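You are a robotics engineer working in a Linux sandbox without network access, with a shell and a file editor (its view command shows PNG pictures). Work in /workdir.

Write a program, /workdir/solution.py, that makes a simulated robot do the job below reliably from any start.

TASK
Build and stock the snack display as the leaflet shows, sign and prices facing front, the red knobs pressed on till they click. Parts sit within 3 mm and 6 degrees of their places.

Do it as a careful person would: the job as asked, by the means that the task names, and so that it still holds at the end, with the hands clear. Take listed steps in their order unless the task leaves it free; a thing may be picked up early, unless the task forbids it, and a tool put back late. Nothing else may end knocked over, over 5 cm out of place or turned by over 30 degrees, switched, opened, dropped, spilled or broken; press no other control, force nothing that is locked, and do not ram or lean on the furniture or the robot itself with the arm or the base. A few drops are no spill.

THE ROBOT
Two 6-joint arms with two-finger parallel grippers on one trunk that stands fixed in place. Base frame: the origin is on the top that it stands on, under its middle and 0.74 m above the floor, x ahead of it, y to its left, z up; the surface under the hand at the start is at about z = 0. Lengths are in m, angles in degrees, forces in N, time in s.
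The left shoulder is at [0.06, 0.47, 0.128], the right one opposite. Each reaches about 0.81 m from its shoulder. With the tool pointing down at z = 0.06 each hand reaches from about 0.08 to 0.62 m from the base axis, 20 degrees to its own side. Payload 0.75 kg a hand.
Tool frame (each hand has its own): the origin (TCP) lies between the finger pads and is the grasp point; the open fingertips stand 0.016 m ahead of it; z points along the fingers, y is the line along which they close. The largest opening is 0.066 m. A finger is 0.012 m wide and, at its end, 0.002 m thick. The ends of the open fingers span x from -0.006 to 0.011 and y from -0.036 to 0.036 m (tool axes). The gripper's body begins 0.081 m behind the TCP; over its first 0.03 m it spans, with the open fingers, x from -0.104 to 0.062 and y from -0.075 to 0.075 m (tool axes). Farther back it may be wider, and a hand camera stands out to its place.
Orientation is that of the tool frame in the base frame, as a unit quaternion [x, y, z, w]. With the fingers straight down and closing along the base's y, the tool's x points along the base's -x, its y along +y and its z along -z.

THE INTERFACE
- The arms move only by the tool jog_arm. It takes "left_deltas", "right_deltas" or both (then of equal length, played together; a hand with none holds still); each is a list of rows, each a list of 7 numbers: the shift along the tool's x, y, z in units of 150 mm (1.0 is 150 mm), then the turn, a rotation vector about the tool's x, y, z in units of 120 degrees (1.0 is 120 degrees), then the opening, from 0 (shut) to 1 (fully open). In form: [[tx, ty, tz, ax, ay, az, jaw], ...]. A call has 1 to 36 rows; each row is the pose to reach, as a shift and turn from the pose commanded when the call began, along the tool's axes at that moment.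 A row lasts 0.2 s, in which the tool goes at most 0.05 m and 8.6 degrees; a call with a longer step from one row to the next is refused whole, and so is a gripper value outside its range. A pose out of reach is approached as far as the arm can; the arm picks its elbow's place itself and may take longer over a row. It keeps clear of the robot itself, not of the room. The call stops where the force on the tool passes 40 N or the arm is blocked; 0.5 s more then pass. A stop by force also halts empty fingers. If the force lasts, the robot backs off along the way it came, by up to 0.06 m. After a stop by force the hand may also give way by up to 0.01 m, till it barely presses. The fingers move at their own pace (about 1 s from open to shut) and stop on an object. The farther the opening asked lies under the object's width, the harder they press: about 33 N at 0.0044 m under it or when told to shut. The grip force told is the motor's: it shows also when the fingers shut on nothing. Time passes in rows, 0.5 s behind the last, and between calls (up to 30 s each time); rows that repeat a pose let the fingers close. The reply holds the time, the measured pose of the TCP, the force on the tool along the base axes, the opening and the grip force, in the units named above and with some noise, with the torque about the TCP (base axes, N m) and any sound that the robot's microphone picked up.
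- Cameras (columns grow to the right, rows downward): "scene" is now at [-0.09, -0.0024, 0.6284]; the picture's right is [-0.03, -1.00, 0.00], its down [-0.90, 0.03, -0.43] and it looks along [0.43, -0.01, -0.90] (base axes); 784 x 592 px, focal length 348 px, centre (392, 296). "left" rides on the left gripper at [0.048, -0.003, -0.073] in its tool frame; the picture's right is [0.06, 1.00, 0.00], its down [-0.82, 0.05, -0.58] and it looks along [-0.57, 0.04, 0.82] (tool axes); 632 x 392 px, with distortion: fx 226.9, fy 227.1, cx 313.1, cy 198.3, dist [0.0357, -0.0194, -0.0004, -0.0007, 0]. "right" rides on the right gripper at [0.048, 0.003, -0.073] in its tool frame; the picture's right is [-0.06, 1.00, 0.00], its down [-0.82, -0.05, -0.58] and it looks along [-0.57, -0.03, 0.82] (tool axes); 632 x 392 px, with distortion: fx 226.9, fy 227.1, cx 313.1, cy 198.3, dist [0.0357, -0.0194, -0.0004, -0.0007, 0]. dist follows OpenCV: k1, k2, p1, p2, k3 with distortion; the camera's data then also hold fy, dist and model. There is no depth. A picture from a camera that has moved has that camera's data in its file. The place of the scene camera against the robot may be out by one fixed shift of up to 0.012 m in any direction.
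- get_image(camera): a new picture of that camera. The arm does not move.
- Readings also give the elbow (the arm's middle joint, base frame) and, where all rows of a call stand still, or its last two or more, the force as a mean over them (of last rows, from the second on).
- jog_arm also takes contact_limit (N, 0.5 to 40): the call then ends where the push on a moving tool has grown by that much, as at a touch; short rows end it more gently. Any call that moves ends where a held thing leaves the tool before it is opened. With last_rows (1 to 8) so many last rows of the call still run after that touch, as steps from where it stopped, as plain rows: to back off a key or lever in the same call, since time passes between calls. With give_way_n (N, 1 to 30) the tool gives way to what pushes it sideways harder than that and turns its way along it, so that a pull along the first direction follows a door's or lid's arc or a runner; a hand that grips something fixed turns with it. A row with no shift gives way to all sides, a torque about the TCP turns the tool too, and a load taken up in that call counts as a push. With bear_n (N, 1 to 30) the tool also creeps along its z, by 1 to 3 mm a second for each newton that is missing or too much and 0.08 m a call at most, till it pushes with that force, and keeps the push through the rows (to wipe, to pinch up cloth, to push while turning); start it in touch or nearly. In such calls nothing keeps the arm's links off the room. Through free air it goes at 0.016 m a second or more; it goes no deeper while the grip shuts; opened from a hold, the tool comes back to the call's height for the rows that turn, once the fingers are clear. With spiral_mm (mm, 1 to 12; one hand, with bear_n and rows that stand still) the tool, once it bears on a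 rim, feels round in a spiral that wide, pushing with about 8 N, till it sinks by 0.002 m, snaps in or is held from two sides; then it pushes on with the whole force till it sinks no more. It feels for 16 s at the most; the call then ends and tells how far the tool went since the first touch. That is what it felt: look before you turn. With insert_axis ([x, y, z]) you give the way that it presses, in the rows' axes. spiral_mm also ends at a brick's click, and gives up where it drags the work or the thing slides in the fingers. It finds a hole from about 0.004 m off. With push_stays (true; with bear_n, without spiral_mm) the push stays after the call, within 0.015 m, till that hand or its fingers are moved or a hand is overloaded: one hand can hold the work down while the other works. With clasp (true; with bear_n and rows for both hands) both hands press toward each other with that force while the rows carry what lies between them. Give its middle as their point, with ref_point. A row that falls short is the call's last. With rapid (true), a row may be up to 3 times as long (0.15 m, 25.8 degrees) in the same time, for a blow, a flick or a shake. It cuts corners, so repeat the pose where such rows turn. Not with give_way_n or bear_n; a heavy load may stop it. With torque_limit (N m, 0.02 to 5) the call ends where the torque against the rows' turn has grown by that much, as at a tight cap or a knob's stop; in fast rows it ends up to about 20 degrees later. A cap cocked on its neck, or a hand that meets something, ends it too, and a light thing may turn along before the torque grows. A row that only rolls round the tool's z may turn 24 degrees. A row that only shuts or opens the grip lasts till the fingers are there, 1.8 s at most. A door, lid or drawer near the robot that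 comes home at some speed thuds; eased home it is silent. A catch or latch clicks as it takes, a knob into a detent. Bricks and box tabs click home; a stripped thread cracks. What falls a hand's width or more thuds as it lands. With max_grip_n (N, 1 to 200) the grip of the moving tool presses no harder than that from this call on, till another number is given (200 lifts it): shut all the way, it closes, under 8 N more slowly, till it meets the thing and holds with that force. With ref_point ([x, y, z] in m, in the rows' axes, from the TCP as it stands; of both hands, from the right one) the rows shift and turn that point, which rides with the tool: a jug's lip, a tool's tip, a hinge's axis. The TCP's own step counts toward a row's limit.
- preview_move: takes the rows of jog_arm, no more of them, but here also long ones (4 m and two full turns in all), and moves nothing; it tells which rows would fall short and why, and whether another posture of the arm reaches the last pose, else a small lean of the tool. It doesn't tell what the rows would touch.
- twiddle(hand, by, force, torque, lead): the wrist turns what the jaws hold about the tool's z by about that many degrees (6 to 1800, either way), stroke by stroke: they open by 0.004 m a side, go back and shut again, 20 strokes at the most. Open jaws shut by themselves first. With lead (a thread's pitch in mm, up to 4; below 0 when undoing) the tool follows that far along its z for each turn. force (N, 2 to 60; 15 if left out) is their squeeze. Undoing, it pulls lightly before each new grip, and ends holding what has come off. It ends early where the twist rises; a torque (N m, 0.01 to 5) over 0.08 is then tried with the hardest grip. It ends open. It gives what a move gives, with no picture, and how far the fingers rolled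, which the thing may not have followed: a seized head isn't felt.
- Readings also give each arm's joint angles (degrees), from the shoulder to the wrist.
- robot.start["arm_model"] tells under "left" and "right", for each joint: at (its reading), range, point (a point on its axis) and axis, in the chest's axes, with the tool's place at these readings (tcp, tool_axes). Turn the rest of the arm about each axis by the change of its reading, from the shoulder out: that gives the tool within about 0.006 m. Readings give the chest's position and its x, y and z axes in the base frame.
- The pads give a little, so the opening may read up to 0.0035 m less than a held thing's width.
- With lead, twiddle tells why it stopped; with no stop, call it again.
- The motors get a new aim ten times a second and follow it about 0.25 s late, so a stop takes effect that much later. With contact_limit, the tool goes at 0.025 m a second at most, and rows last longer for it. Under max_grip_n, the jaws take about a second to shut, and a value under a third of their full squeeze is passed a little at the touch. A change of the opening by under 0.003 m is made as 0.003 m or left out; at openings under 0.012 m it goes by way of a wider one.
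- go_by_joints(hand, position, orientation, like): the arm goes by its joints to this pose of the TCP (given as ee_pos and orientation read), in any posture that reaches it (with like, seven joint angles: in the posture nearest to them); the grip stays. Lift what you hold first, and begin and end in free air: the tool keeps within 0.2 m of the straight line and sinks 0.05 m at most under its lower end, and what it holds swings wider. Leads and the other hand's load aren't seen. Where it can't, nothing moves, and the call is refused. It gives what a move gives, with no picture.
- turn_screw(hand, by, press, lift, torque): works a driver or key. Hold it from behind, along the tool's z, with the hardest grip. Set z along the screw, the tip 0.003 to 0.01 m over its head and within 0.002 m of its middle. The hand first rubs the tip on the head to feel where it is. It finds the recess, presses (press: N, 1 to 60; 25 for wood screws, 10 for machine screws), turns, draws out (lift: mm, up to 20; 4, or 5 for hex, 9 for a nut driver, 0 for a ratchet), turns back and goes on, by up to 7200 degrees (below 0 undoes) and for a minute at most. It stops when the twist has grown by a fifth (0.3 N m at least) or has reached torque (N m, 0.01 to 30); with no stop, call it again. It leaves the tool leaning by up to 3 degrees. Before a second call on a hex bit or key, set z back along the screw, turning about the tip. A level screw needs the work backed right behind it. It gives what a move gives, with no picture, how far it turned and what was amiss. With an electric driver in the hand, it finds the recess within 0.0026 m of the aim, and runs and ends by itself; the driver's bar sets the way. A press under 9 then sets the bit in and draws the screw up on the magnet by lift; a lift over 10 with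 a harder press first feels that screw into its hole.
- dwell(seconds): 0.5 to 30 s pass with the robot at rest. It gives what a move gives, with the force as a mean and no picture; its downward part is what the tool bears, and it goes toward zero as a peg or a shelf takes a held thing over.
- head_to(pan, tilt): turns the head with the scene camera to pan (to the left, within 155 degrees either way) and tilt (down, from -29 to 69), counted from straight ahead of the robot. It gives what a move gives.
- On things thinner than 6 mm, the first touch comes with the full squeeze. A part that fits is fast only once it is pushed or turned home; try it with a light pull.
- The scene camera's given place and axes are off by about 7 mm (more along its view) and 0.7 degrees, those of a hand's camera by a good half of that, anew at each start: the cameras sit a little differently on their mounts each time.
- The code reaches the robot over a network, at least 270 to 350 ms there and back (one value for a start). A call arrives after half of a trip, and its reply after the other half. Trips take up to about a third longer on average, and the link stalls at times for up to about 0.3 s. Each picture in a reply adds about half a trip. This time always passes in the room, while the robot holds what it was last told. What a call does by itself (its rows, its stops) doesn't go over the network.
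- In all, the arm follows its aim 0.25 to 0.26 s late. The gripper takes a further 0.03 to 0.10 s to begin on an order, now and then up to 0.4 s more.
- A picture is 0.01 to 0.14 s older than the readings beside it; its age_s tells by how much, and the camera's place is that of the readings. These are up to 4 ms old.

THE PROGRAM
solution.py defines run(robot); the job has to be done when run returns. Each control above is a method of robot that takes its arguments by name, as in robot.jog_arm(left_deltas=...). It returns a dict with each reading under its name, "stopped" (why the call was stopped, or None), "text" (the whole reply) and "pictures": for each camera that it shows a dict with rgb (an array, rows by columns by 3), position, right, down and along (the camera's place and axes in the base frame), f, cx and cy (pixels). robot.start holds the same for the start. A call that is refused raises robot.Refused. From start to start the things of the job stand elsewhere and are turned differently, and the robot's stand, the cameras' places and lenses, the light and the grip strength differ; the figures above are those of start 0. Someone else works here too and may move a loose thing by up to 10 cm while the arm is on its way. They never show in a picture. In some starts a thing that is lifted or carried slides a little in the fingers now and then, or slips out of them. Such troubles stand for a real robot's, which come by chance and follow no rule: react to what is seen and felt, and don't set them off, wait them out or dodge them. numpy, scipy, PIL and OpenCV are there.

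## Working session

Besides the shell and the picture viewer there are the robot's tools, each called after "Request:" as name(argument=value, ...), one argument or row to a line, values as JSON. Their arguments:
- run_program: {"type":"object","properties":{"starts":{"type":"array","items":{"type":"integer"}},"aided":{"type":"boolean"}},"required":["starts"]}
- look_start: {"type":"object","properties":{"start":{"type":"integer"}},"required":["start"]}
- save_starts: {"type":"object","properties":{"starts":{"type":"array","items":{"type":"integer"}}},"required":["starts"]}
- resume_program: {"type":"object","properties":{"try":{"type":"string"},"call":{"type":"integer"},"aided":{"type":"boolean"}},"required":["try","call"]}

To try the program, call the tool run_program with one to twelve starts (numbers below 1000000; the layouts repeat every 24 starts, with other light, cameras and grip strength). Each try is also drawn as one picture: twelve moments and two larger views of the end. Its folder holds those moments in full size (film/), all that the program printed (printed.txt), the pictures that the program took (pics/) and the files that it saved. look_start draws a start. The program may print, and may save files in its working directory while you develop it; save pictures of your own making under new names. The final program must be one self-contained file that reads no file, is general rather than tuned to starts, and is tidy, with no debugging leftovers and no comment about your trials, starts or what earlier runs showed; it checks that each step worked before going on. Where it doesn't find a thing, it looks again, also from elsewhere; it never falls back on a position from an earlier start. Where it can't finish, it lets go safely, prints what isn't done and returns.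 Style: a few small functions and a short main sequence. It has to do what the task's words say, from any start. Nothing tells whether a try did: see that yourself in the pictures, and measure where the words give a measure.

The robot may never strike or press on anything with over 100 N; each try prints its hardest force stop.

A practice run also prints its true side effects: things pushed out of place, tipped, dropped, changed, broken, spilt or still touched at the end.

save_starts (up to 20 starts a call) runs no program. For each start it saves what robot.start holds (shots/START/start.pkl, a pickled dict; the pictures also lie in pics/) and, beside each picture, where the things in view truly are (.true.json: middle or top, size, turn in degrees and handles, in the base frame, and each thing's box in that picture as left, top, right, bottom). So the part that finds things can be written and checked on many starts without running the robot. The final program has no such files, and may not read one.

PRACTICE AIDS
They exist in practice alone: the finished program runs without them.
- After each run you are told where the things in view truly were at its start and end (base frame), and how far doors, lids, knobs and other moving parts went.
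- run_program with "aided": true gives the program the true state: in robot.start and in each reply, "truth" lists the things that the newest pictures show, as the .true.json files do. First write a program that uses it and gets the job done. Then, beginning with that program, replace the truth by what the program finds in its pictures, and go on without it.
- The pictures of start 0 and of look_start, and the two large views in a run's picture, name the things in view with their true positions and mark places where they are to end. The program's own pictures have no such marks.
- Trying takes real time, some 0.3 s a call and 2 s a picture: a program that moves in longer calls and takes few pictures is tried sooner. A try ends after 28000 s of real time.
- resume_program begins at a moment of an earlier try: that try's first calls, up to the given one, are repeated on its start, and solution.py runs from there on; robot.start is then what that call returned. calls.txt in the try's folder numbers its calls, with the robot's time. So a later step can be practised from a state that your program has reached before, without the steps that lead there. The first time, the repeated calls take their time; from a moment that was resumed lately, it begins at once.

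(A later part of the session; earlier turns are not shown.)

```bash
cd /workdir; cat src/a_geometry.py src/b_parts.py src/c_belief.py
```

```text
"""Builds and stocks the snack display.

All parts are known solids. Their outlines are fitted to the pictures, and one Kalman filter keeps the
poses of the parts together with the errors of the arms and cameras. Every part is then picked, measured
in the fingers, lined up over its seat, let in and checked, in the order of the leaflet.
"""
import itertools

import cv2
import numpy as np
from scipy.spatial.transform import Rotation

MM, DEG = 0.001, np.pi / 180
X, Y, Z = 0, 1, 2
RANDOM = np.random.default_rng(1)


class Trouble(Exception):
    """A step did not work."""


# ---------------------------------------------------------------- poses (4 x 4, also in stacks)

def spin(axis, angle):
    T = np.zeros(np.shape(angle) + (4, 4)) + np.eye(4)
    i, j = (axis + 1) % 3, (axis + 2) % 3
    T[..., i, i] = T[..., j, j] = np.cos(angle)
    T[..., j, i], T[..., i, j] = np.sin(angle), -np.sin(angle)
    return T


def shift(x=0.0, y=0.0, z=0.0):
    p = np.stack(np.broadcast_arrays(x, y, z), -1)
    T = np.zeros(p.shape[:-1] + (4, 4)) + np.eye(4)
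    T[..., :3, 3] = p
    return T


def pose(rotation, position):
    T = shift(*position)
    T[:3, :3] = rotation.as_matrix()
    return T


def inv(T):
    U = T.copy()
    U[..., :3, :3] = np.swapaxes(T[..., :3, :3], -1, -2)
    U[..., :3, 3:] = -U[..., :3, :3] @ T[..., :3, 3:]
    return U


def carry(T, points):
    return points @ np.swapaxes(T[..., :3, :3], -1, -2) + T[..., None, :3, 3]


def motion(step):
    """The pose reached by a shift and a rotation vector."""
    T = shift(*np.moveaxis(step[..., :3], -1, 0))
    T[..., :3, :3] = Rotation.from_rotvec(step[..., 3:]).as_matrix()
    return T


def step_of(T):
    return np.concatenate([T[..., :3, 3], Rotation.from_matrix(T[..., :3, :3]).as_rotvec()], -1)


def adjoint(T):
    """Takes a small motion from the axes of T into the axes that T is given in."""
    R = T[:3, :3]
    return np.block([[R, np.cross(T[:3, 3], R.T).T], [np.zeros((3, 3)), R]])


def norm(v):
    return np.linalg.norm(v, axis=-1)


def unit(v):
    return v / (norm(v)[..., None] + 1e-12)


# ---------------------------------------------------------------- the arms

SIDES = {'left': 1.0, 'right': -1.0}
UPPER_ARM, CRANK, FOREARM, HAND = np.hypot(0.3, 0.06), np.arctan2(0.06, 0.3), 0.3, 0.1998
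JOINT_AXES = (Z, Y, Y, Z, Y, Z)
JOINT_LOW = np.array([-55, -60, 23, -168, 12, -168]) * DEG
JOINT_HIGH = np.array([74.5, 66, 146, 168, 118, 168]) * DEG
OPENING = 0.066


def shoulder(side):
    return np.array([0.06, 0.47 * SIDES[side], 0.128])


def links(side, q):
    """The frames of the six joints and of the tool."""
    offsets = (shoulder(side), (0, 0, 0), (0.06, 0, 0.3), (0, 0, FOREARM), (0, 0, 0), (0, 0, 0))
    frames = [np.eye(4)]
    for k, (offset, axis) in enumerate(zip(offsets, JOINT_AXES)):
        frames.append(frames[-1] @ shift(*offset) @ spin(axis, q[..., k] * (-SIDES[side] if axis == Z else 1)))
    return frames[1:] + [frames[-1] @ shift(z=HAND)]


def forward(side, q):
    return links(side, q)[-1]


def inverse(side, T):
    """The joint angles for tool poses; not a number beyond the arm's length."""
    wrist = T[..., :3, 3] - HAND * T[..., :3, Z] - shoulder(side)
    heading = np.arctan2(wrist[..., Y], wrist[..., X])
    cosine = (norm(wrist) ** 2 - UPPER_ARM ** 2 - FOREARM ** 2) / (2 * UPPER_ARM * FOREARM)
    elbow = np.arccos(np.where(abs(cosine) <= 1, cosine, np.nan))
    lift = np.arctan2(norm(wrist[..., :2]), wrist[..., Z]) - np.arctan2(FOREARM * np.sin(elbow), UPPER_ARM + FOREARM * cosine)
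    M = spin(Y, -lift - elbow) @ spin(Z, -heading) @ T
    mirror = -SIDES[side]
    return np.stack([mirror * heading, lift - CRANK, elbow + CRANK, mirror * np.arctan2(M[..., Y, Z], M[..., X, Z]),
                     np.arccos(np.clip(M[..., Z, Z], -1, 1)), mirror * np.arctan2(M[..., Z, Y], -M[..., Z, X])], -1)


def joint_motions(side, q):
    """Column k: the motion, in base axes, of all that joint k carries."""
    return np.stack([adjoint(frame)[:, 3 + axis] * (-SIDES[side] if axis == Z else 1)
                     for frame, axis in zip(links(side, q), JOINT_AXES)], 1)


def within_limits(q):
    return np.all((q > JOINT_LOW) & (q < JOINT_HIGH), -1)


# ---------------------------------------------------------------- the parts (mm; origin under the middle, front towards -y)

def disc(radius, x=0, y=0, corners=24):
    angles = np.arange(corners) * 2 * np.pi / corners
    return np.c_[x + radius * np.cos(angles), y + radius * np.sin(angles)]


def rect(width, depth, x=0, y=0, radius=0):
    corners = np.array([[1, 1], [-1, 1], [-1, -1], [1, -1]]) * [width / 2 - radius, depth / 2 - radius] + [x, y]
    if not radius:
        return corners
    return np.vstack([c + disc(radius, corners=16)[np.arange(4 * k, 4 * k + 5) % 16] for k, c in enumerate(corners)])


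def prism(ring, low, high):
    return [(ring, low), (ring, high)]


def lathe(profile, x=0, y=0):
    return [(disc(radius, x, y, 24 if profile[0][0] > 5 else 12), z) for radius, z in profile]


def ball(radius, top):
    return lathe([(radius * np.cos(a), top - radius + radius * np.sin(a)) for a in np.r_[-60:76:15, 87] * DEG])


def block(width, depth, low, high, x=0, y=0, radius=0):
    """A box with rounded upright edges: middle, half sizes, radius."""
    return np.array([x, y, (low + high) / 2, width / 2, depth / 2, (high - low) / 2, radius]) * MM


def post(radius, low, high, x=0, y=0):
    return block(2 * radius, 2 * radius, low, high, x, y, radius)


def faces_of(rings):
    """The corners of a convex solid, ring by ring, and the outward normals under, between and over the rings."""
    corners = np.array([np.c_[ring, np.full(len(ring), z)] for ring, z in rings]) * MM
    along = np.roll(corners, -1, 1) - corners
    cap = np.tile([0.0, 0.0, 1.0], (1, corners.shape[1], 1))
    return corners, np.concatenate([-cap, unit(np.cross(along[:-1] + along[1:], corners[1:] - corners[:-1])), cap])


class Shape:
    """Convex solids and the rims of holes, as points along their edges; blocks stand in for them in collisions."""

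    def __init__(self, solids, rims=(), blocks=(), turns=2, tan=()):
        self.blocks, self.turns, self.planes, self.hulls = np.array(blocks), turns, [], []
        edges, painted = [], []
        for k, rings in enumerate(solids):
            corners, normals = faces_of(rings)
            sides = normals[1:-1]
            for edge in ((corners, np.roll(corners, -1, 1), normals[:-1], normals[1:]),
                         (corners[:-1], corners[1:], sides, np.roll(sides, 1, 1))):
                edges.append(np.stack(edge, -2).reshape(-1, 4, 3))
                painted += [k not in tan] * len(edges[-1])
            flat = normals.reshape(-1, 3)
            self.planes.append(np.unique(np.c_[flat, (flat @ corners.reshape(-1, 3).T).max(1)].round(6), axis=0))
            self.hulls.append(corners.reshape(-1, 3))
        for ring, z in rims:
            corners, normals = faces_of(prism(ring, z, z + 1))
            edges.append(np.stack([corners[0], np.roll(corners[0], -1, 0), normals[-1], normals[-1]], 1))
            painted += [False] * len(ring)
        self.sample(np.vstack(edges), np.array(painted))
        self.corners = np.vstack(self.hulls)
        self.middle = (self.corners.min(0) + self.corners.max(0)) / 2
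        self.outline = self.points[np.unique(np.round(self.points / (12 * MM)), axis=0, return_index=True)[1]]

    def sample(self, edges, painted):
        span = edges[:, 1] - edges[:, 0]
        counts = np.ceil(norm(span) / (1.5 * MM)).astype(int)
        k = np.repeat(np.arange(len(edges)), counts)
        share = np.concatenate([(np.arange(n) + 0.5) / n for n in counts])
        self.points, self.steps = edges[k, 0] + share[:, None] * span[k], span[k] / counts[k, None]
        self.normals, self.painted = edges[k, 2:], painted[k]
        bend = (self.normals[:, 0] * self.normals[:, 1]).sum(1)
        self.sharp = (bend < 0.6) | ((bend > 0.9999) & (self.normals[:, 0, Z] > 0.9999))


PLATE, SOCKET, MAST_X, MAST_Y, PEG_X, FRONT_ROW, REAR_ROW, TAG_ROW, PITCH = 22, 12, 98, 78, 108, -36, 24, -82, 66
PEGS = [(s * PEG_X, y) for s in (-1, 1) for y in (FRONT_ROW, REAR_ROW)]
COLUMNS = {'pink': -PITCH, 'green': 0, 'blue': PITCH}
SHAPES = {
    'plinth': Shape([prism(rect(260, 204, radius=8), 2, PLATE)] + [lathe([(4, PLATE), (4, 33.5), (2.9, 36)], *at) for at in PEGS],
                    [(disc(12.6, s * MAST_X, MAST_Y), PLATE) for s in (-1, 1)] + [(rect(37.2, 15.2, x, TAG_ROW), PLATE) for x in COLUMNS.values()],
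                    [block(260, 204, 0, PLATE)] + [post(4, PLATE, 36, *at) for at in PEGS], turns=1, tan=range(1, 5)),
    'mast': Shape([lathe([(12, 0), (12, 29)]), lathe([(9, 29), (9, 142.5)]), lathe([(6, 142.5), (6, 208)])], (),
                  [post(12, 0, 29), post(9, 29, 143), post(6, 143, 208)], turns=0),
    'header': Shape([prism(disc(11, s * MAST_X), 0, 55) for s in (-1, 1)] + [prism(rect(180, 6), 0, 55)],
                    [(disc(6.6, s * MAST_X), 55) for s in (-1, 1)],
                    [post(11, 0, 55, s * MAST_X) for s in (-1, 1)] + [block(180, 6, 0, 55)]),
    'knob': Shape([lathe([(11, 0), (11, 11)]), ball(13.5, 32)], (), [post(13.5, 0, 32)], turns=0),
    'riser': Shape([lathe([(14, 0), (14, 40)]), lathe([(4, 40), (4, 51.5), (2.9, 54)])], (), [post(14, 0, 40), post(4, 40, 54)], turns=0),
    'shelf': Shape([prism(rect(240, 40, radius=4), 0, 24)],
                   [(disc(4.4, s * PEG_X, corners=12), 24) for s in (-1, 1)] + [(rect(53.2, 27.2, x), 24) for x in COLUMNS.values()],
                   [block(240, 40, 0, 24)]),
    'bag': Shape([[(rect(52, depth), z) for depth, z in ((26, 0), (26, 41), (19, 56), (3, 71))], prism(rect(52, 3), 71, 80)], (),
                 [block(52, 26, 0, 50), block(52, 21, 50, 62), block(52, 12, 62, 71), block(52, 4, 71, 80)]),
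    'tag': Shape([prism(rect(36, 14), 0, 32)], (), [block(36, 14, 0, 32)]),
}
KIT = ([('plinth', 'black')] + [('header', 'yellow')] + 2 * [('shelf', 'white')] + [('bag', c) for c in COLUMNS for _ in (0, 1)]
       + [('tag', c) for c in COLUMNS] + 2 * [('knob', 'red')] + 2 * [('mast', 'tan')] + 2 * [('riser', 'tan')])


def fingers(width, whole=False):
    """The two fingers in the tool's axes, with or without their roots; only the edges that stand out against the room are kept."""
    tip, root = ((-24.2, 23.3, 6.6, 28, -50), (0.1, 10.3, 0, 2, 15.7)), ((-29, 32, 7, 33, -72), (-24.2, 29, 6.6, 31, -48))
    shape = Shape([[(rect(b - a, outer - inner, (a + b) / 2, s * (width / MM + inner + outer) / 2), z) for a, b, inner, outer, z in sections]
                   for s in (-1, 1) for sections in (tip, root)[:1 + whole]], blocks=[block(20, 20, -50, 16)])
    shape.sharp[:] = False
    shape.normals[shape.points[:, Z] < np.where(shape.points[:, X] < 0, -48, -20) * MM] = 0
    return shape
# ---------------------------------------------------------------- what is believed: one Kalman filter over all frames

class Filter:
    """The covariance of the errors of all frames, each of which owns six or more slots."""

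    SIZE = 200

    def __init__(self):
        self.cov, self.frames, self.used = np.zeros((self.SIZE, self.SIZE)), [], 0

    def enrol(self, frame, count):
        self.frames.append(frame)
        self.used += count
        return slice(self.used - count, self.used)

    def update(self, rows, information, pull):
        """Takes in a measurement of rows @ errors, in information form."""
        spread = self.cov @ rows.T
        gain = spread @ np.linalg.inv(np.eye(len(rows)) + information @ rows @ spread)
        self.cov -= gain @ information @ spread.T
        self.cov = (self.cov + self.cov.T) / 2
        errors = gain @ pull
        for frame in self.frames:
            frame.correct(errors)

    def relation(self, frame, viewer):
        """The pose of frame as seen from viewer, how it depends on the errors, and its covariance."""
        T = frame.pose()
        rows = adjoint(inv(T)) @ (frame.sensitivity() - (viewer.sensitivity() if viewer else 0))
        return inv(viewer.pose()) @ T if viewer else T, rows, rows @ self.cov @ rows.T


def doubt(xy, z, tilt, yaw):
    """A covariance from standard deviations in mm and degrees."""
    return np.diag(np.square([xy * MM, xy * MM, z * MM, tilt * DEG, tilt * DEG, yaw * DEG]))


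class Frame:
    """An uncertain pose on a parent frame, or in the room."""

    def __init__(self, belief, parent, local, cov):
        self.belief, self.parent, self.local = belief, parent, local
        self.slots = belief.enrol(self, 6)
        self.loosen(cov)

    def base(self):
        return self.parent.pose() if self.parent else np.eye(4)

    def inherited(self):
        return self.parent.sensitivity() if self.parent else np.zeros((6, Filter.SIZE))

    def pose(self):
        return self.base() @ self.local

    def sensitivity(self):
        rows = self.inherited()
        rows[:, self.slots] += adjoint(self.pose())
        return rows

    def correct(self, errors):
        self.local = self.local @ motion(errors[self.slots])

    def loosen(self, cov, axes=None):
        """Adds doubt, given along the frame's own axes or along those of a pose in the room."""
        A = np.eye(6) if axes is None else adjoint(inv(self.pose()) @ axes)
        self.belief.cov[self.slots, self.slots] += A @ cov @ A.T

    def fade(self, share):
        self.belief.cov[self.slots] *= share
        self.belief.cov[:, self.slots] *= share

    def reset(self, parent, local, cov, axes=None):
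        self.parent, self.local = parent, local
        self.fade(0)
        self.loosen(cov, axes)

    def turn(self, T):
        """Names the frame's axes anew, as the part's symmetry allows."""
        change = np.eye(Filter.SIZE)
        change[self.slots, self.slots] = adjoint(inv(T))
        self.local, self.belief.cov = self.local @ T, change @ self.belief.cov @ change.T

    def attach(self, parent):
        """Lets the frame ride on another parent from now on."""
        local, rows, _ = self.belief.relation(self, parent)
        change = np.eye(Filter.SIZE)
        change[self.slots] = rows
        self.belief.cov = change @ self.belief.cov @ change.T
        self.parent, self.local = parent, local

    def pin(self, viewer, target, cov):
        """Takes in that the frame stands at the target pose on viewer, within cov."""
        T, rows, _ = self.belief.relation(self, viewer)
        information = np.linalg.inv(cov)
        self.belief.update(rows, information, information @ step_of(inv(T) @ target))


class Tool(Frame):
    """The true pose of a hand: each joint is off by a constant and sags with its load; a small rest changes with posture."""

    REST = doubt(0.6, 0.6, 0.2, 0.2)

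    def __init__(self, belief, side, q):
        self.side, self.q, self.faults = side, q, np.zeros(12)
        super().__init__(belief, None, np.eye(4), self.REST)
        self.fault_slots = slice(belief.used, belief.used + 12)
        belief.used += 12
        belief.cov[self.fault_slots, self.fault_slots] = np.diag(np.square(np.r_[1, 1, 1, 1.8, 1.8, 1.8, 0, 0.15, 0.2, 0.5, 0.5, 0] * DEG))

    def influence(self, q):
        frames, motions = links(self.side, q), joint_motions(self.side, q)
        weights = [(6, frames[2]), (6, frames[4]), (5, frames[5] @ shift(z=0.1))]
        load = sum(newtons * np.r_[0, 0, -1, np.cross(T[:3, 3], [0, 0, -1])] @ motions * (np.arange(6) < carriers)
                   for (newtons, T), carriers in zip(weights, (2, 3, 6)))
        return np.c_[np.eye(6), np.diag(load)]

    def offsets(self, q):
        return self.influence(q) @ self.faults

    def base(self):
        return forward(self.side, self.q + self.offsets(self.q))

    def inherited(self):
        rows = np.zeros((6, Filter.SIZE))
        rows[:, self.fault_slots] = joint_motions(self.side, self.q) @ self.influence(self.q)
        return rows

    def correct(self, errors):
        super().correct(errors)
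        self.faults = self.faults + errors[self.fault_slots]

    def move_to(self, q):
        share = np.exp(-norm(q - self.q) / (50 * DEG))
        self.q, self.local = q, motion(share * step_of(self.local))
        self.fade(share)
        self.loosen((1 - share ** 2) * self.REST)

    def reading_for(self, T):
        """The joint readings at which the hand truly stands at T."""
        q = inverse(self.side, T @ inv(self.local))
        return q - self.offsets(q - self.offsets(q))


class Part(Frame):
    def __init__(self, belief, kind, colour):
        super().__init__(belief, None, np.eye(4), np.zeros((6, 6)))
        self.kind, self.colour, self.shape = kind, colour, SHAPES[kind]
        self.known, self.seated, self.print_votes = False, False, 0.0

    def __str__(self):
        return f'{self.colour} {self.kind}' if self.colour in COLUMNS else self.kind

    def middle(self):
        return carry(self.pose(), self.shape.middle[None])[0]

    def stand(self, T, xy, yaw):
        """Puts the part on the table, with doubt only about where and how turned."""
        self.known, self.seated, self.print_votes, self.parent, self.local = True, False, 0.0, None, T
        self.reset(None, T, doubt(xy, 0.2, 0.15, yaw), shift(*self.middle()))
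```

```bash
cd /workdir; cat src/d_vision.py
```

```text
# ---------------------------------------------------------------- pictures, and the fit of an outline to them

TABLE_RGB, TABLE_HUE = np.array([178, 130, 85], np.float32), 51
# Each colour as ramps (rises from, to; falls from, to) over hue in degrees, chroma and log brightness.
ANY = (-1e4, -1e3, 1e3, 1e4)
TINTS = {
    'pink': ((-60, -45, -10, 0), (0.25, 0.5, 1.4, 1.7), ANY),
    'red': ((-12, -4, 18, 30), (0.65, 1.0, 8, 9), ANY),
    'yellow': ((60, 68, 92, 100), (0.6, 0.9, 8, 9), ANY),
    'green': ((100, 112, 155, 170), (0.25, 0.45, 8, 9), ANY),
    'blue': ((180, 195, 245, 260), (0.1, 0.3, 8, 9), ANY),
    'white': (ANY, (-2, -1, 0.16, 0.26), (4.65, 4.95, 8, 9)),
    'black': (ANY, (-2, -1, 0.16, 0.28), (0, 1, 4.8, 5.1)),
    'dark': (ANY, ANY, (0, 1, 4.3, 4.7)),
    'tan': ((54, 60, 78, 88), (0.18, 0.3, 0.75, 1.0), (4.0, 4.4, 8, 9)),
    'table': ((28, 38, 54, 59), (0.2, 0.3, 0.65, 0.8), (3.9, 4.3, 8, 9)),
}


def ramp(values, a, b, c, d):
    return np.clip(np.minimum((values - a) / (b - a), (d - values) / (d - c)), 0, 1)


def hue_chroma_light(rgb):
    log = np.log(rgb + 8)
    a, b = log[..., 0] - log[..., 1] - 0.02, log[..., 1] - log[..., 2] - 0.05
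    return (np.arctan2(b, a) / DEG + 90) % 360 - 90, np.hypot(a, b), log.max(-1)


def wooden(rgb, around, leeway):
    hue, chroma, light = hue_chroma_light(rgb)
    return (abs(hue - around) < leeway) & (abs(chroma - 0.46) < 0.22) & (light > 4.3)


def table_hue(rgb):
    """The hue of the table near each pixel, which drifts with the light."""
    hue, around = hue_chroma_light(rgb)[0], TABLE_HUE
    for leeway in (13, 8, 7):
        wood = wooden(rgb, around, leeway).astype(np.float32)
        around = (cv2.GaussianBlur(wood * hue, (0, 0), 8) + 0.02 * TABLE_HUE) / (cv2.GaussianBlur(wood, (0, 0), 8) + 0.02)
    return around


def lookup(image, pixels):
    """Interpolates an image at a table of pixels."""
    pixels = pixels.astype(np.float32)
    return cv2.remap(image, pixels[..., 0], pixels[..., 1], cv2.INTER_LINEAR, borderMode=cv2.BORDER_REPLICATE)


def pose_of_picture(data):
    return pose(Rotation.from_matrix(np.array([data['right'], data['down'], data['along']]).T), data['position'])


class Picture:
    """An undistorted picture, balanced so that the table has its usual colour."""

    def __init__(self, data, camera):
        self.camera, self.focal, self.centre = camera, data['f'], np.array([data['cx'], data['cy']])
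        rgb = data['rgb']
        if 'dist' in data:
            lens, plain = (np.array([[self.focal, 0, data['cx']], [0, fy, data['cy']], [0, 0, 1]]) for fy in (data['fy'], self.focal))
            maps = cv2.initUndistortRectifyMap(lens, np.array(data['dist']), None, plain, rgb.shape[1::-1], cv2.CV_32FC1)
            rgb = cv2.remap(rgb, *maps, cv2.INTER_CUBIC, borderMode=cv2.BORDER_REPLICATE)
        rgb = cv2.GaussianBlur(rgb.astype(np.float32), (0, 0), 0.7)
        small = cv2.resize(rgb, None, fx=0.25, fy=0.25, interpolation=cv2.INTER_AREA)
        for leeway in (18, 9):
            wood = wooden(small * camera.gain, TABLE_HUE, leeway) & (small[..., 0] < 245)
            if wood.mean() > 0.12:
                camera.gain = TABLE_RGB / np.median(small[wood], 0)
        self.rgb, self.size = rgb * camera.gain, np.array(rgb.shape[1::-1])
        hue, chroma, light = hue_chroma_light(cv2.GaussianBlur(self.rgb, (0, 0), 0.7))
        drift = cv2.resize(table_hue(small * camera.gain), tuple(self.size)) - TABLE_HUE
        self.colours = hue - drift * (abs(hue - 60) < 30), chroma, light
        ray = unit(TABLE_RGB)
        self.vivid = 2 * self.rgb - (self.rgb @ ray)[..., None] * ray
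        self.covered, self.cache = np.zeros(rgb.shape[:2], np.uint8), {}

    def tint(self, colour):
        """How much each pixel looks like the colour."""
        if colour not in self.cache:
            self.cache[colour] = np.prod([ramp(v, *r) for v, r in zip(self.colours, TINTS[colour])], 0).astype(np.float32)
        return self.cache[colour]

    def softened(self, colour, scale):
        if (colour, scale) not in self.cache:
            self.cache[colour, scale] = cv2.GaussianBlur(np.dstack([self.vivid, self.tint(colour)]), (0, 0), 0.5 * scale)
        return self.cache[colour, scale]

    def project(self, points):
        return self.centre + self.focal * points[..., :2] / np.maximum(points[..., 2:], 0.01)

    def shows(self, pixels, border=5):
        inside = np.all((pixels > border) & (pixels < self.size - 1 - border), -1)
        column, row = np.moveaxis(np.where(inside[..., None], pixels, 0).round().astype(int), -1, 0)
        return inside & (self.covered[row, column] == 0)


def contrast(a, b):
    """Colour difference, as it would be in good light."""
    return norm(a - b) * 200 / (70 + (a + b).sum(-1) / 6)


def behind(planes, eye, points, margin):
    """Which points a convex solid, grown by margin, hides from the eye."""
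    slope = (points - eye) @ planes[:, :3].T + 1e-12
    share = (planes[:, 3] + margin - planes[:, :3] @ eye) / slope
    return np.where(slope < 0, share, 0).max(1).clip(0) < np.where(slope > 0, share, 1).min(1).clip(None, 1)


class Outline:
    """The points of a shape's edges that a picture can show, with their pixels and outward normals."""

    def __init__(self, picture, shape, M, screens=(), gap=3.0):
        eye = inv(M)[:3, 3]
        facing = (shape.normals * (eye - shape.points)[:, None]).sum(-1) > 0
        rim = facing[:, 0] != facing[:, 1]
        k = np.nonzero(rim | (facing.all(1) & shape.sharp))[0]
        seen = carry(M, shape.points[k])
        along = picture.project(seen + shape.steps[k] @ M[:3, :3].T) - picture.project(seen)
        walked = np.floor(np.cumsum(np.minimum(norm(along) / gap, 1)))
        keep = (np.diff(walked, prepend=0) > 0) & (seen[:, Z] > 0.02)
        k, seen, along = k[keep], seen[keep], along[keep]
        keep = np.ones(len(k), bool)
        for planes in shape.planes:
            keep &= ~behind(planes, eye, shape.points[k], -0.2 * MM)
        self.whole = max(keep.sum(), 1)
        keep &= picture.shows(picture.project(seen))
        for planes, N, margin in screens:
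            keep[keep] = ~behind(planes, N[:3, 3], carry(N, seen[keep]), margin)
        k, seen, along = k[keep], seen[keep], along[keep]
        self.points, self.pixels, self.outer = shape.points[k], picture.project(seen), rim[k] & shape.painted[k]
        across = unit(along)[:, ::-1] * [1, -1]
        outward = picture.project(seen + MM * shape.normals[k].sum(1) @ M[:3, :3].T) - self.pixels
        self.normals = across * np.where((across * outward).sum(1) < 0, -1, 1)[:, None]
        ray = np.c_[self.normals, -(self.normals * seen[:, :2]).sum(1) / seen[:, Z]] * picture.focal / seen[:, 2:] @ M[:3, :3]
        self.slopes = np.c_[ray, np.cross(self.points, ray)]
        if not shape.turns:
            self.slopes[:, 5] = 0

    def __len__(self):
        return len(self.points)


def agreement(picture, colour, outline, poses, scale):
    """For each pose, how well the outline lies on edges that have the part's colour inside."""
    pixels = picture.project(carry(poses, outline.points))
    inner, outer = (lookup(picture.softened(colour, scale), pixels + s * (scale + 0.4) * outline.normals) for s in (-1, 1))
    edge = contrast(inner[..., :3], outer[..., :3])
    edge /= edge + 30
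    marks = np.where(outline.outer, edge * (0.3 + 0.7 * inner[..., 3]) + 0.6 * (inner[..., 3] - outer[..., 3]), 0.8 * edge)
    return np.where(picture.shows(pixels, 2), marks, 0.25).mean(-1)


def search(picture, shape, colour, M, cov, screens, draws=500):
    """Narrows a cloud of poses, drawn from the doubt about M, down on the best agreement; returns the step from M."""
    values, vectors = np.linalg.eigh(cov)
    root = vectors * np.sqrt(values.clip(0))
    mean, spread = np.zeros(6), np.eye(6) * 2.0
    for _ in range(7):
        outline = Outline(picture, shape, M @ motion(root @ mean), screens, 4.0)
        if len(outline) < 8:
            break
        scatter = np.median(norm(outline.slopes @ root @ np.linalg.cholesky(spread)))
        if scatter < 0.6:
            break
        cloud = RANDOM.multivariate_normal(mean, spread, draws, method='cholesky')
        thickness = picture.focal * 2 * np.median(shape.blocks[:, 3:5].min(1)) / carry(M, shape.middle[None])[0, Z]
        scale = int(2 ** np.clip(np.round(np.log2(min(scatter / 2.5, thickness / 4))), 0, 3))
        marks = agreement(picture, colour, outline, M @ motion(cloud @ root.T), scale) - 0.004 * (cloud ** 2).sum(1)
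        best = cloud[np.argsort(-marks)[:draws // 25]]
        weights = np.linspace(1, 0.1, len(best)) ** 2
        mean = np.average(best, 0, weights)
        spread = 1.3 * np.cov(best.T, aweights=weights) + 0.06 * spread
    return root @ mean


def nearest_edges(picture, outline, reach):
    """How far along its normal each outline point finds an edge, and how clear that is."""
    offsets = np.arange(-reach - 1.5, reach + 1.6, 0.5)
    lines = outline.pixels[:, None] + offsets[:, None] * outline.normals[:, None]
    beside = (outline.normals[:, ::-1] * [1, -1])[:, None]
    profile = sum(lookup(picture.vivid, lines + k * beside) for k in (-1, 0, 1)) / 3
    rise = norm(profile[:, 4:] - profile[:, :-4])
    before, here, after = rise[:, :-2], rise[:, 1:-1], rise[:, 2:]
    strength = contrast(profile[:, 5:-1], profile[:, 1:-5]) * (here >= before) * (here > after)
    at = np.arange(len(outline)), (strength / (strength + 25) * np.exp(-0.5 * (offsets[3:-3] / (0.6 * reach)) ** 2)).argmax(1)
    between = (before[at] - after[at]) / (before[at] - 2 * here[at] + after[at] - 1e-6)
    return offsets[3:-3][at[1]] + 0.25 * between.clip(-1, 1), ((strength[at] - 5) / 15).clip(0, 1)


class Fit:
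    """The pose near M in which a shape's outline matches a picture, and what that tells beyond the prior."""

    NOISE, SWELL, FLOOR = 0.7, 0.3, doubt(0.12, 0.12, 0.08, 0.08)

    def __init__(self, picture, shape, colour, M, cov, screens=(), draws=500):
        self.step = search(picture, shape, colour, M, cov, screens, draws) if draws else np.zeros(6)
        self.quality = self.shown = self.count = 0
        for reach in (4, 3, 2, 2):
            self.outline = outline = Outline(picture, shape, M @ motion(self.step), screens)
            if len(outline) < 8:
                return
            weights = self.settle(outline, *nearest_edges(picture, outline, reach), reach, cov)
        self.pose = M @ motion(self.step)
        self.count, self.shown, self.edges = len(outline), len(outline) / outline.whole, weights.mean()
        inside = lookup(picture.tint(colour), (outline.pixels - 2 * outline.normals)[None])[0]
        self.paint = inside[outline.outer].mean() if outline.outer.any() else 0.5
        self.quality = self.edges * min(1, 0.3 + self.paint)
        self.surprise = self.step @ np.linalg.solve(cov + np.linalg.inv(self.information + 1e-3 * np.eye(6)), self.step)

    def settle(self, outline, distances, clarity, reach, cov):
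        """Robust least squares on the edges; all outer edges may swell together, as blur and glare make them."""
        slopes = np.c_[outline.slopes, outline.outer]
        aims = distances + outline.slopes @ self.step
        swell = 0.0
        for _ in range(5):
            weights = clarity / (1 + ((aims - slopes @ np.r_[self.step, swell]) / (0.45 * reach)) ** 2) ** 2
            H, b = (slopes.T * weights) @ slopes / self.NOISE ** 2, (slopes.T * weights) @ aims / self.NOISE ** 2
            H[6, 6] += self.SWELL ** -2
            information, pull = H[:6, :6] - np.outer(H[6, :6], H[6, :6]) / H[6, 6], b[:6] - H[6, :6] * b[6] / H[6, 6]
            self.step = cov @ np.linalg.solve(np.eye(6) + information @ cov, pull)
            swell = (b[6] - H[6, :6] @ self.step) / H[6, 6]
        damping = np.linalg.inv(np.eye(6) + information @ self.FLOOR)
        self.information, self.pull = damping @ information, damping @ pull
        return weights
```

```bash
cd /workdir; cat src/e_world.py
```

```text
# ---------------------------------------------------------------- the things in the room, and the survey that finds them

def balls(rows):
    return np.array(rows, float) * MM


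PALM_BALLS = balls([(-2, y, -92, 21) for y in (-60, -36, -12, 12, 36, 60)] + [
    (-14, 0, -113, 31), (20, 0, -97, 12), (34, 0, -85, 9), (52, 0, -82, 13), (-74, 0, -112, 29), (-98, 0, -112, 28),
    (-50, 0, -122, 22), (-5, 0, -155, 40), (0, 0, -200, 42)])
FINGER_BALLS = balls([(x, 1, 15, 1) for x in (1, 5, 9.5)] + [(x, 2.9, 8, 2.3) for x in (-1, 4.5, 10)]
                     + [(x, 5, 0, 3.5) for x in (-2.5, 4, 10.5)] + [(x, 7.5, -10, 5) for x in (-5, 3, 11)]
                     + [(x, 10.8, -22, 7) for x in (-7.5, 2, 11.5)] + [(x, 14, -35, 9.5) for x in (-11, 1, 12)]
                     + [(x, 18, z, 13) for x in (-16, 0, 15) for z in (-52, -68)])
BODY_BLOCKS = np.array([post(45, 0, 30), post(32, 0, 700)]
                       + [b for s in (-1, 1) for b in (post(105, 0, 25, 60, s * 470), post(70, 0, 165, 60, s * 470), block(160, 110, 0, 60, -70, s * 470))])
RESTING = {kind: [np.eye(4)] + [spin(axis, angle * DEG) for axis, angle in others] for kind, others in {
    'plinth': (), 'mast': [(X, 91)], 'header': [(X, 90), (X, -90), (X, 180)], 'knob': [(X, 105)], 'riser': [(X, 90)],
    'shelf': [(X, 90), (X, 180)], 'bag': [(X, 90), (Y, 90)], 'tag': [(X, 90), (X, -90), (X, 180), (Y, 90), (Y, -90)]}.items()}


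PRINTS = {'tag': (11, 7, (18, 25), (5, 9)), 'header': (45, 3, (36, 46), (23, 28))}
PALM = slice(len(PALM_BALLS))
FINGERS, LINKS = slice(PALM.stop, PALM.stop + 2 * len(FINGER_BALLS)), slice(-11, -2)


def finger_frames(width):
    return [shift(y=width / 2), np.diag([1.0, -1, 1, 1]) @ shift(y=width / 2)]


def arm_balls(side, q, width):
    """Middles and radii of balls that hold an arm; the palm's come first, then the fingers', then the links'."""
    frames = links(side, q)
    hand = np.vstack([PALM_BALLS[:, :3]] + [carry(T, FINGER_BALLS[:, :3]) for T in finger_frames(width)])
    forearm, upper = np.outer(np.linspace(0, 0.26, 7), [0, 0, 1]), np.outer([0.29, 0.22, 0.15, 0.08], [0, 0, 1])
    return (np.concatenate([carry(frames[-1], hand), carry(frames[2], forearm), carry(frames[1], upper)], -2),
            np.r_[PALM_BALLS[:, 3], FINGER_BALLS[:, 3], FINGER_BALLS[:, 3], np.full(11, 0.04)])


def lay(shape, T):
    """Shifts a turned shape so that it rests on the table, its middle over the origin."""
    middle = carry(T, shape.middle[None])[0]
    return shift(-middle[X], -middle[Y], -carry(T, shape.corners)[:, Z].min()) @ T


class Camera(Frame):
    def __init__(self, belief, parent, local, cov):
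        super().__init__(belief, parent, local, cov)
        self.nominal, self.gain = local, np.ones(3, np.float32)


class World:
    def __init__(self, joints, pictures):
        self.belief = belief = Filter()
        self.tools = {side: Tool(belief, side, joints[side]) for side in SIDES}
        self.widths = dict.fromkeys(SIDES, OPENING)
        self.cameras = {side: Camera(belief, tool, inv(tool.pose()) @ pose_of_picture(pictures[side]), doubt(3, 4, 0.4, 0.4))
                        for side, tool in self.tools.items()}
        self.cameras['scene'] = Camera(belief, None, pose_of_picture(pictures['scene']), doubt(8, 10, 0.7, 0.7))
        self.parts = [Part(belief, *entry) for entry in KIT]
        self.plinth, self.leaflet_foot = self.parts[0], None

    def known(self, but=()):
        return [part for part in self.parts if part.known and part not in but]

    def picture(self, name, data):
        camera = self.cameras[name]
        picture = Picture(data, camera)
        if camera.parent:
            camera.parent.move_to(inverse(name, pose_of_picture(data) @ inv(camera.nominal)))
        else:
            camera.local, camera.nominal = pose_of_picture(data) @ inv(camera.nominal) @ camera.local, pose_of_picture(data)
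            self.cover_robot(picture)
        return picture

    def align_camera(self, picture):
        """Finds how a hand's camera sits on its mount, from the outline of the fingers."""
        tool = picture.camera.parent
        M, rows, cov = self.belief.relation(tool, picture.camera)
        fit = Fit(picture, fingers(self.widths[tool.side]), 'dark', M, cov + doubt(1.5, 1.5, 0.2, 0.2))
        if fit.count and fit.edges > 0.7:
            damping = np.linalg.inv(np.eye(6) + fit.information @ doubt(0.5, 0.5, 0.5, 0.5))
            self.belief.update(rows, damping @ fit.information, damping @ fit.pull)

    def cover_robot(self, picture):
        """Marks the pixels of the scene picture that the robot may fill."""
        M = inv(picture.camera.pose())
        for side, tool in self.tools.items():
            middles, radii = arm_balls(side, tool.q, self.widths[side])
            for seen, radius in zip(carry(M, middles), radii):
                if seen[Z] > 0.1:
                    cv2.circle(picture.covered, picture.project(seen).astype(int), int(picture.focal * (radius + 0.012) / seen[Z]), 1, -1)
        for x, y, z, dx, dy, dz, radius in np.delete(BODY_BLOCKS, 1, 0):
            corners = faces_of(prism(rect(2 * dx, 2 * dy, x, y, radius) / MM, 0, 2 * dz / MM))[0].reshape(-1, 3)
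            cv2.fillConvexPoly(picture.covered, cv2.convexHull(picture.project(carry(M, corners)).astype(np.int32)), 1)

    def screens(self, picture, part, reach=0.4):
        """The convex solids that may stand between the camera and a part."""
        C, found = picture.camera.pose(), []
        for other in self.known([part]):
            N = inv(other.pose()) @ C
            if norm(other.middle() - part.middle()) < reach:
                axes = np.vstack([np.eye(3), -np.eye(3)])
                found += [(np.c_[axes, axes @ b[:3] + np.tile(b[3:6], 2)], N, -0.4 * MM) for b in other.shape.blocks]
        tool = picture.camera.parent
        if tool:
            found += [(planes, picture.camera.local, 0.7 * MM) for planes in fingers(self.widths[tool.side], True).planes]
        return found

    def fit(self, picture, part, draws=500):
        M, _, cov = self.belief.relation(part, picture.camera)
        return Fit(picture, part.shape, part.colour, M, cov, self.screens(picture, part), draws)

    def accept(self, picture, part, fit):
        self.belief.update(self.belief.relation(part, picture.camera)[1], fit.information, fit.pull)
        if part.kind in PRINTS and not part.parent:
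            part.print_votes += self.print_vote(picture, part)
            if part.print_votes < 0:
                part.print_votes *= -1
                part.turn(spin(Z, np.pi))

    def print_vote(self, picture, part):
        """Above 0 where the face in view agrees with the believed front: print is paler than the bare colour beside it."""
        M, (half_width, y, printed, bare) = inv(picture.camera.pose()) @ part.pose(), PRINTS[part.kind]
        eye = inv(M)[:3, 3]
        front, squareness, chromas = -np.sign(eye[Y]), abs(unit(eye - part.shape.middle)[Y]), []
        for heights in (printed, bare):
            points = np.stack(np.meshgrid(np.linspace(-half_width, half_width, 12), -front * y, np.linspace(*heights, 4)), -1).reshape(-1, 3)
            seen = carry(M, points * MM)
            shown = picture.shows(picture.project(seen))
            for planes, N, margin in self.screens(picture, part):
                shown &= ~behind(planes, N[:3, 3], carry(N, seen), margin + 2 * MM)
            if shown.mean() < 0.6 or squareness < 0.25:
                return 0.0
            chromas.append(np.ptp(np.log(lookup(picture.rgb, picture.project(seen[shown])[None])[0].mean(0) + 8)))
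        part.paleness = 1 - chromas[0] / chromas[1]
        return front * np.clip((1 - chromas[0] / chromas[1] - 0.1) / 0.1, -1, 1) * min(0.5 * squareness / norm(eye), 1.5)

    def track(self, picture, subjects=()):
        """Fits the known parts in view; tells for each whether it is there, or leaves it out where the picture cannot tell."""
        views, verdicts = [], {}
        for part in self.known():
            outline = Outline(picture, part.shape, inv(picture.camera.pose()) @ part.pose(), self.screens(picture, part))
            if len(outline) > 15 and (part in subjects or len(outline) > 0.3 * outline.whole):
                views.append((len(outline) * (2 if part in subjects else 1), part))
        parts = [part for _, part in sorted(views, key=lambda view: -view[0])]
        parts = [part for k, part in enumerate(parts) if k < 8 or part in subjects or not picture.camera.parent]
        for part in parts + [part for part in parts if part in subjects]:
            if not verdicts.get(part) and (verdict := self.confirm(picture, part)) is not None:
                verdicts[part] = verdict
        return verdicts

    def confirm(self, picture, part):
        """Takes in the fit of a part if it is there; None where the picture cannot tell."""
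        fit = self.fit(picture, part)
        if fit.count and fit.edges > (0.42 if fit.paint > 0.25 or part.kind == 'plinth' else 0.58) and fit.surprise < 40:
            self.accept(picture, part, fit)
            return True
        return False if fit.count > 25 and fit.shown > 0.2 else None


def on_table(picture, pixels):
    C = picture.camera.pose()
    rays = np.c_[(pixels - picture.centre) / picture.focal, np.ones(len(pixels))] @ C[:3, :3].T
    return C[:3, 3] - rays * C[Z, 3] / rays[:, 2:]


def find_leaflet(world, picture):
    """The pixels of the two ends of the leaflet's foot: the near edge of the large white patch beyond the parts."""
    cell = 4 * MM
    grid = np.stack(np.meshgrid(np.arange(0.4, 1.0, cell), np.arange(-0.6, 0.6, cell), [0], indexing='ij'), -1)[:, :, 0]
    pixels = picture.project(carry(inv(picture.camera.pose()), grid))
    paper = picture.tint('white') + picture.tint('black')
    erase(paper, picture, world.plinth)
    white = lookup(paper, pixels) * picture.shows(pixels) > 0.5
    white = cv2.morphologyEx(white.astype(np.uint8), cv2.MORPH_CLOSE, np.ones((3, 3)))
    _, labels, stats, _ = cv2.connectedComponentsWithStats(cv2.morphologyEx(white, cv2.MORPH_OPEN, np.ones((5, 5))))
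    bright = [lookup(picture.tint('white'), pixels)[labels == k].sum() * (stats[k, 1] + stats[k, 3] > 0.45 / cell) for k in range(1, len(stats))]
    if not bright or max(bright) * cell ** 2 < 0.02:
        return None
    hull = cv2.convexHull(grid[labels == 1 + np.argmax(bright)][:, :2].astype(np.float32))[:, 0]
    a, b = min(zip(hull, np.roll(hull, -1, 0)), key=lambda ends: ends[1][Y] - ends[0][Y] + 2 * abs(ends[1][X] - ends[0][X]) + 2 * ends[0][X])
    ends = hull[abs((hull - a) @ (unit(b - a)[::-1] * [1, -1])) < 0.02]
    ends = a + np.outer(np.sort((ends - a) @ unit(b - a))[[0, -1]], unit(b - a))
    return picture.project(carry(inv(picture.camera.pose()), np.c_[ends, [0, 0]]))


def leaflet_block(world):
    """The pose and block that hold the leaning leaflet."""
    left, right = on_table(*world.leaflet_foot)
    T = shift(*(left + right) / 2) @ spin(Z, np.arctan2(*(right - left)[1::-1])) @ spin(X, -18 * DEG)
    return T, block(norm(right - left) / MM + 30, 150, -5, 325, y=70)


def free_table(world, step):
    """A grid over the table top."""
    grid = np.stack(np.meshgrid(np.arange(-0.08, 0.72, step), np.arange(-0.62, 0.62, step), [0]), -1).reshape(-1, 3)
    if world.leaflet_foot:
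        T, b = leaflet_block(world)
        local = carry(inv(T), grid)
        grid = grid[(abs(local[:, X]) > b[3] + 0.2 * local[:, Y]) | (local[:, Y] < -0.012)]
    return grid


def likely_poses(picture, evidence, shape, resting, grid, count):
    """The places and turns on the table in which the shape covers the most evidence."""
    M = inv(picture.camera.pose())
    samples = shape.points[RANDOM.choice(len(shape.points), 60)] * 0.85 + shape.middle * 0.15
    evidence = evidence - 0.8 * cv2.blur(evidence.clip(0), (int(1500 * np.ptp(shape.corners, axis=0)[Y]) + 15,) * 2)
    found = []
    for k, rest in enumerate(resting):
        rest = lay(shape, rest)
        middles = picture.project(carry(M, grid + carry(rest, shape.middle[None])))
        near = lookup(cv2.dilate(cv2.blur(evidence, (3, 3)), np.ones((9, 9))), middles[:len(middles) // 2 * 2].reshape(2, -1, 2)).ravel() > 0.2
        places = grid[:len(near)][near & picture.shows(middles[:len(near)])]
        places = places[RANDOM.permutation(len(places))[:2500]]
        turns = [0] if not shape.turns and not k else np.arange(0, 360 if k or shape.turns == 1 else 180, 10) * DEG
        for T in spin(Z, turns) @ rest if len(places) else ():
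            pixels = picture.project(carry(M, places[:, None] + carry(T, samples)))
            marks = (lookup(evidence, pixels) * picture.shows(pixels)).mean(1)
            found += [(marks[i], shift(*places[i]) @ T) for i in np.argsort(-marks)[:60]]
    chosen = []
    for mark, T in sorted(found, key=lambda entry: -entry[0]):
        if mark < 0.02 or len(chosen) == count:
            break
        if all(norm(carry(T, shape.middle[None]) - carry(U, shape.middle[None])) > 0.018 or norm(step_of(inv(U) @ T)[3:]) > 25 * DEG for U in chosen):
            chosen.append(T)
    return chosen


def erase(image, picture, part):
    for hull in part.shape.hulls:
        ring = cv2.convexHull(picture.project(carry(inv(picture.camera.pose()) @ part.pose(), hull)).round().astype(np.int32))
        cv2.fillConvexPoly(image, ring, 0)
        cv2.polylines(image, [ring], True, 0, 3)


def detect(world, picture, part, upright=True, least=0.45):
    """Looks for a part anywhere on the table, among the pixels that no known part explains."""
    evidence = picture.tint(part.colour) - picture.tint('table')
    positive = evidence.clip(0)
    for other in world.known([part]):
        erase(positive, picture, other)
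    evidence = positive + evidence.clip(None, 0)
    screens, C, fits = world.screens(picture, part, np.inf), picture.camera.pose(), []
    grid = free_table(world, 0.008 if part.kind == 'plinth' else 0.004)
    for T in likely_poses(picture, evidence, part.shape, RESTING[part.kind][:1 if upright else None], grid, 6):
        A = adjoint(inv(T) @ shift(*carry(T, part.shape.middle[None])[0]))
        fit = Fit(picture, part.shape, part.colour, inv(C) @ T, A @ doubt(4, 1.5, 0.4, 7) @ A.T, screens, 150)
        if fit.count:
            fresh = lookup(positive, (fit.outline.pixels - 2 * fit.outline.normals)[None])[0][fit.outline.outer].mean()
            fits.append((fit.edges * min(1, 1.5 * fresh) * min(1, 0.4 + fit.shown), fit))
    mark, fit = max(fits, key=lambda entry: entry[0], default=(0, None))
    part.mark = mark
    if mark < least:
        return False
    T = C @ fit.pose
    rest = min((lay(part.shape, R) for R in RESTING[part.kind]), key=lambda R: norm(R[Z, :3] - T[Z, :3]))
    turn = T[:3, :3] @ rest[:3, :3].T
    part.stand(shift(*carry(T, part.shape.middle[None])[0, :2]) @ spin(Z, np.arctan2(turn[Y, X], turn[X, X])) @ rest, 30, 20)
    world.accept(picture, part, retarget(fit, inv(C) @ part.pose()))
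    return True


def retarget(fit, M):
    """States a fit's finding relative to another prior pose."""
    fit.pull = fit.pull - fit.information @ (fit.step - step_of(inv(M) @ fit.pose))
    return fit
```

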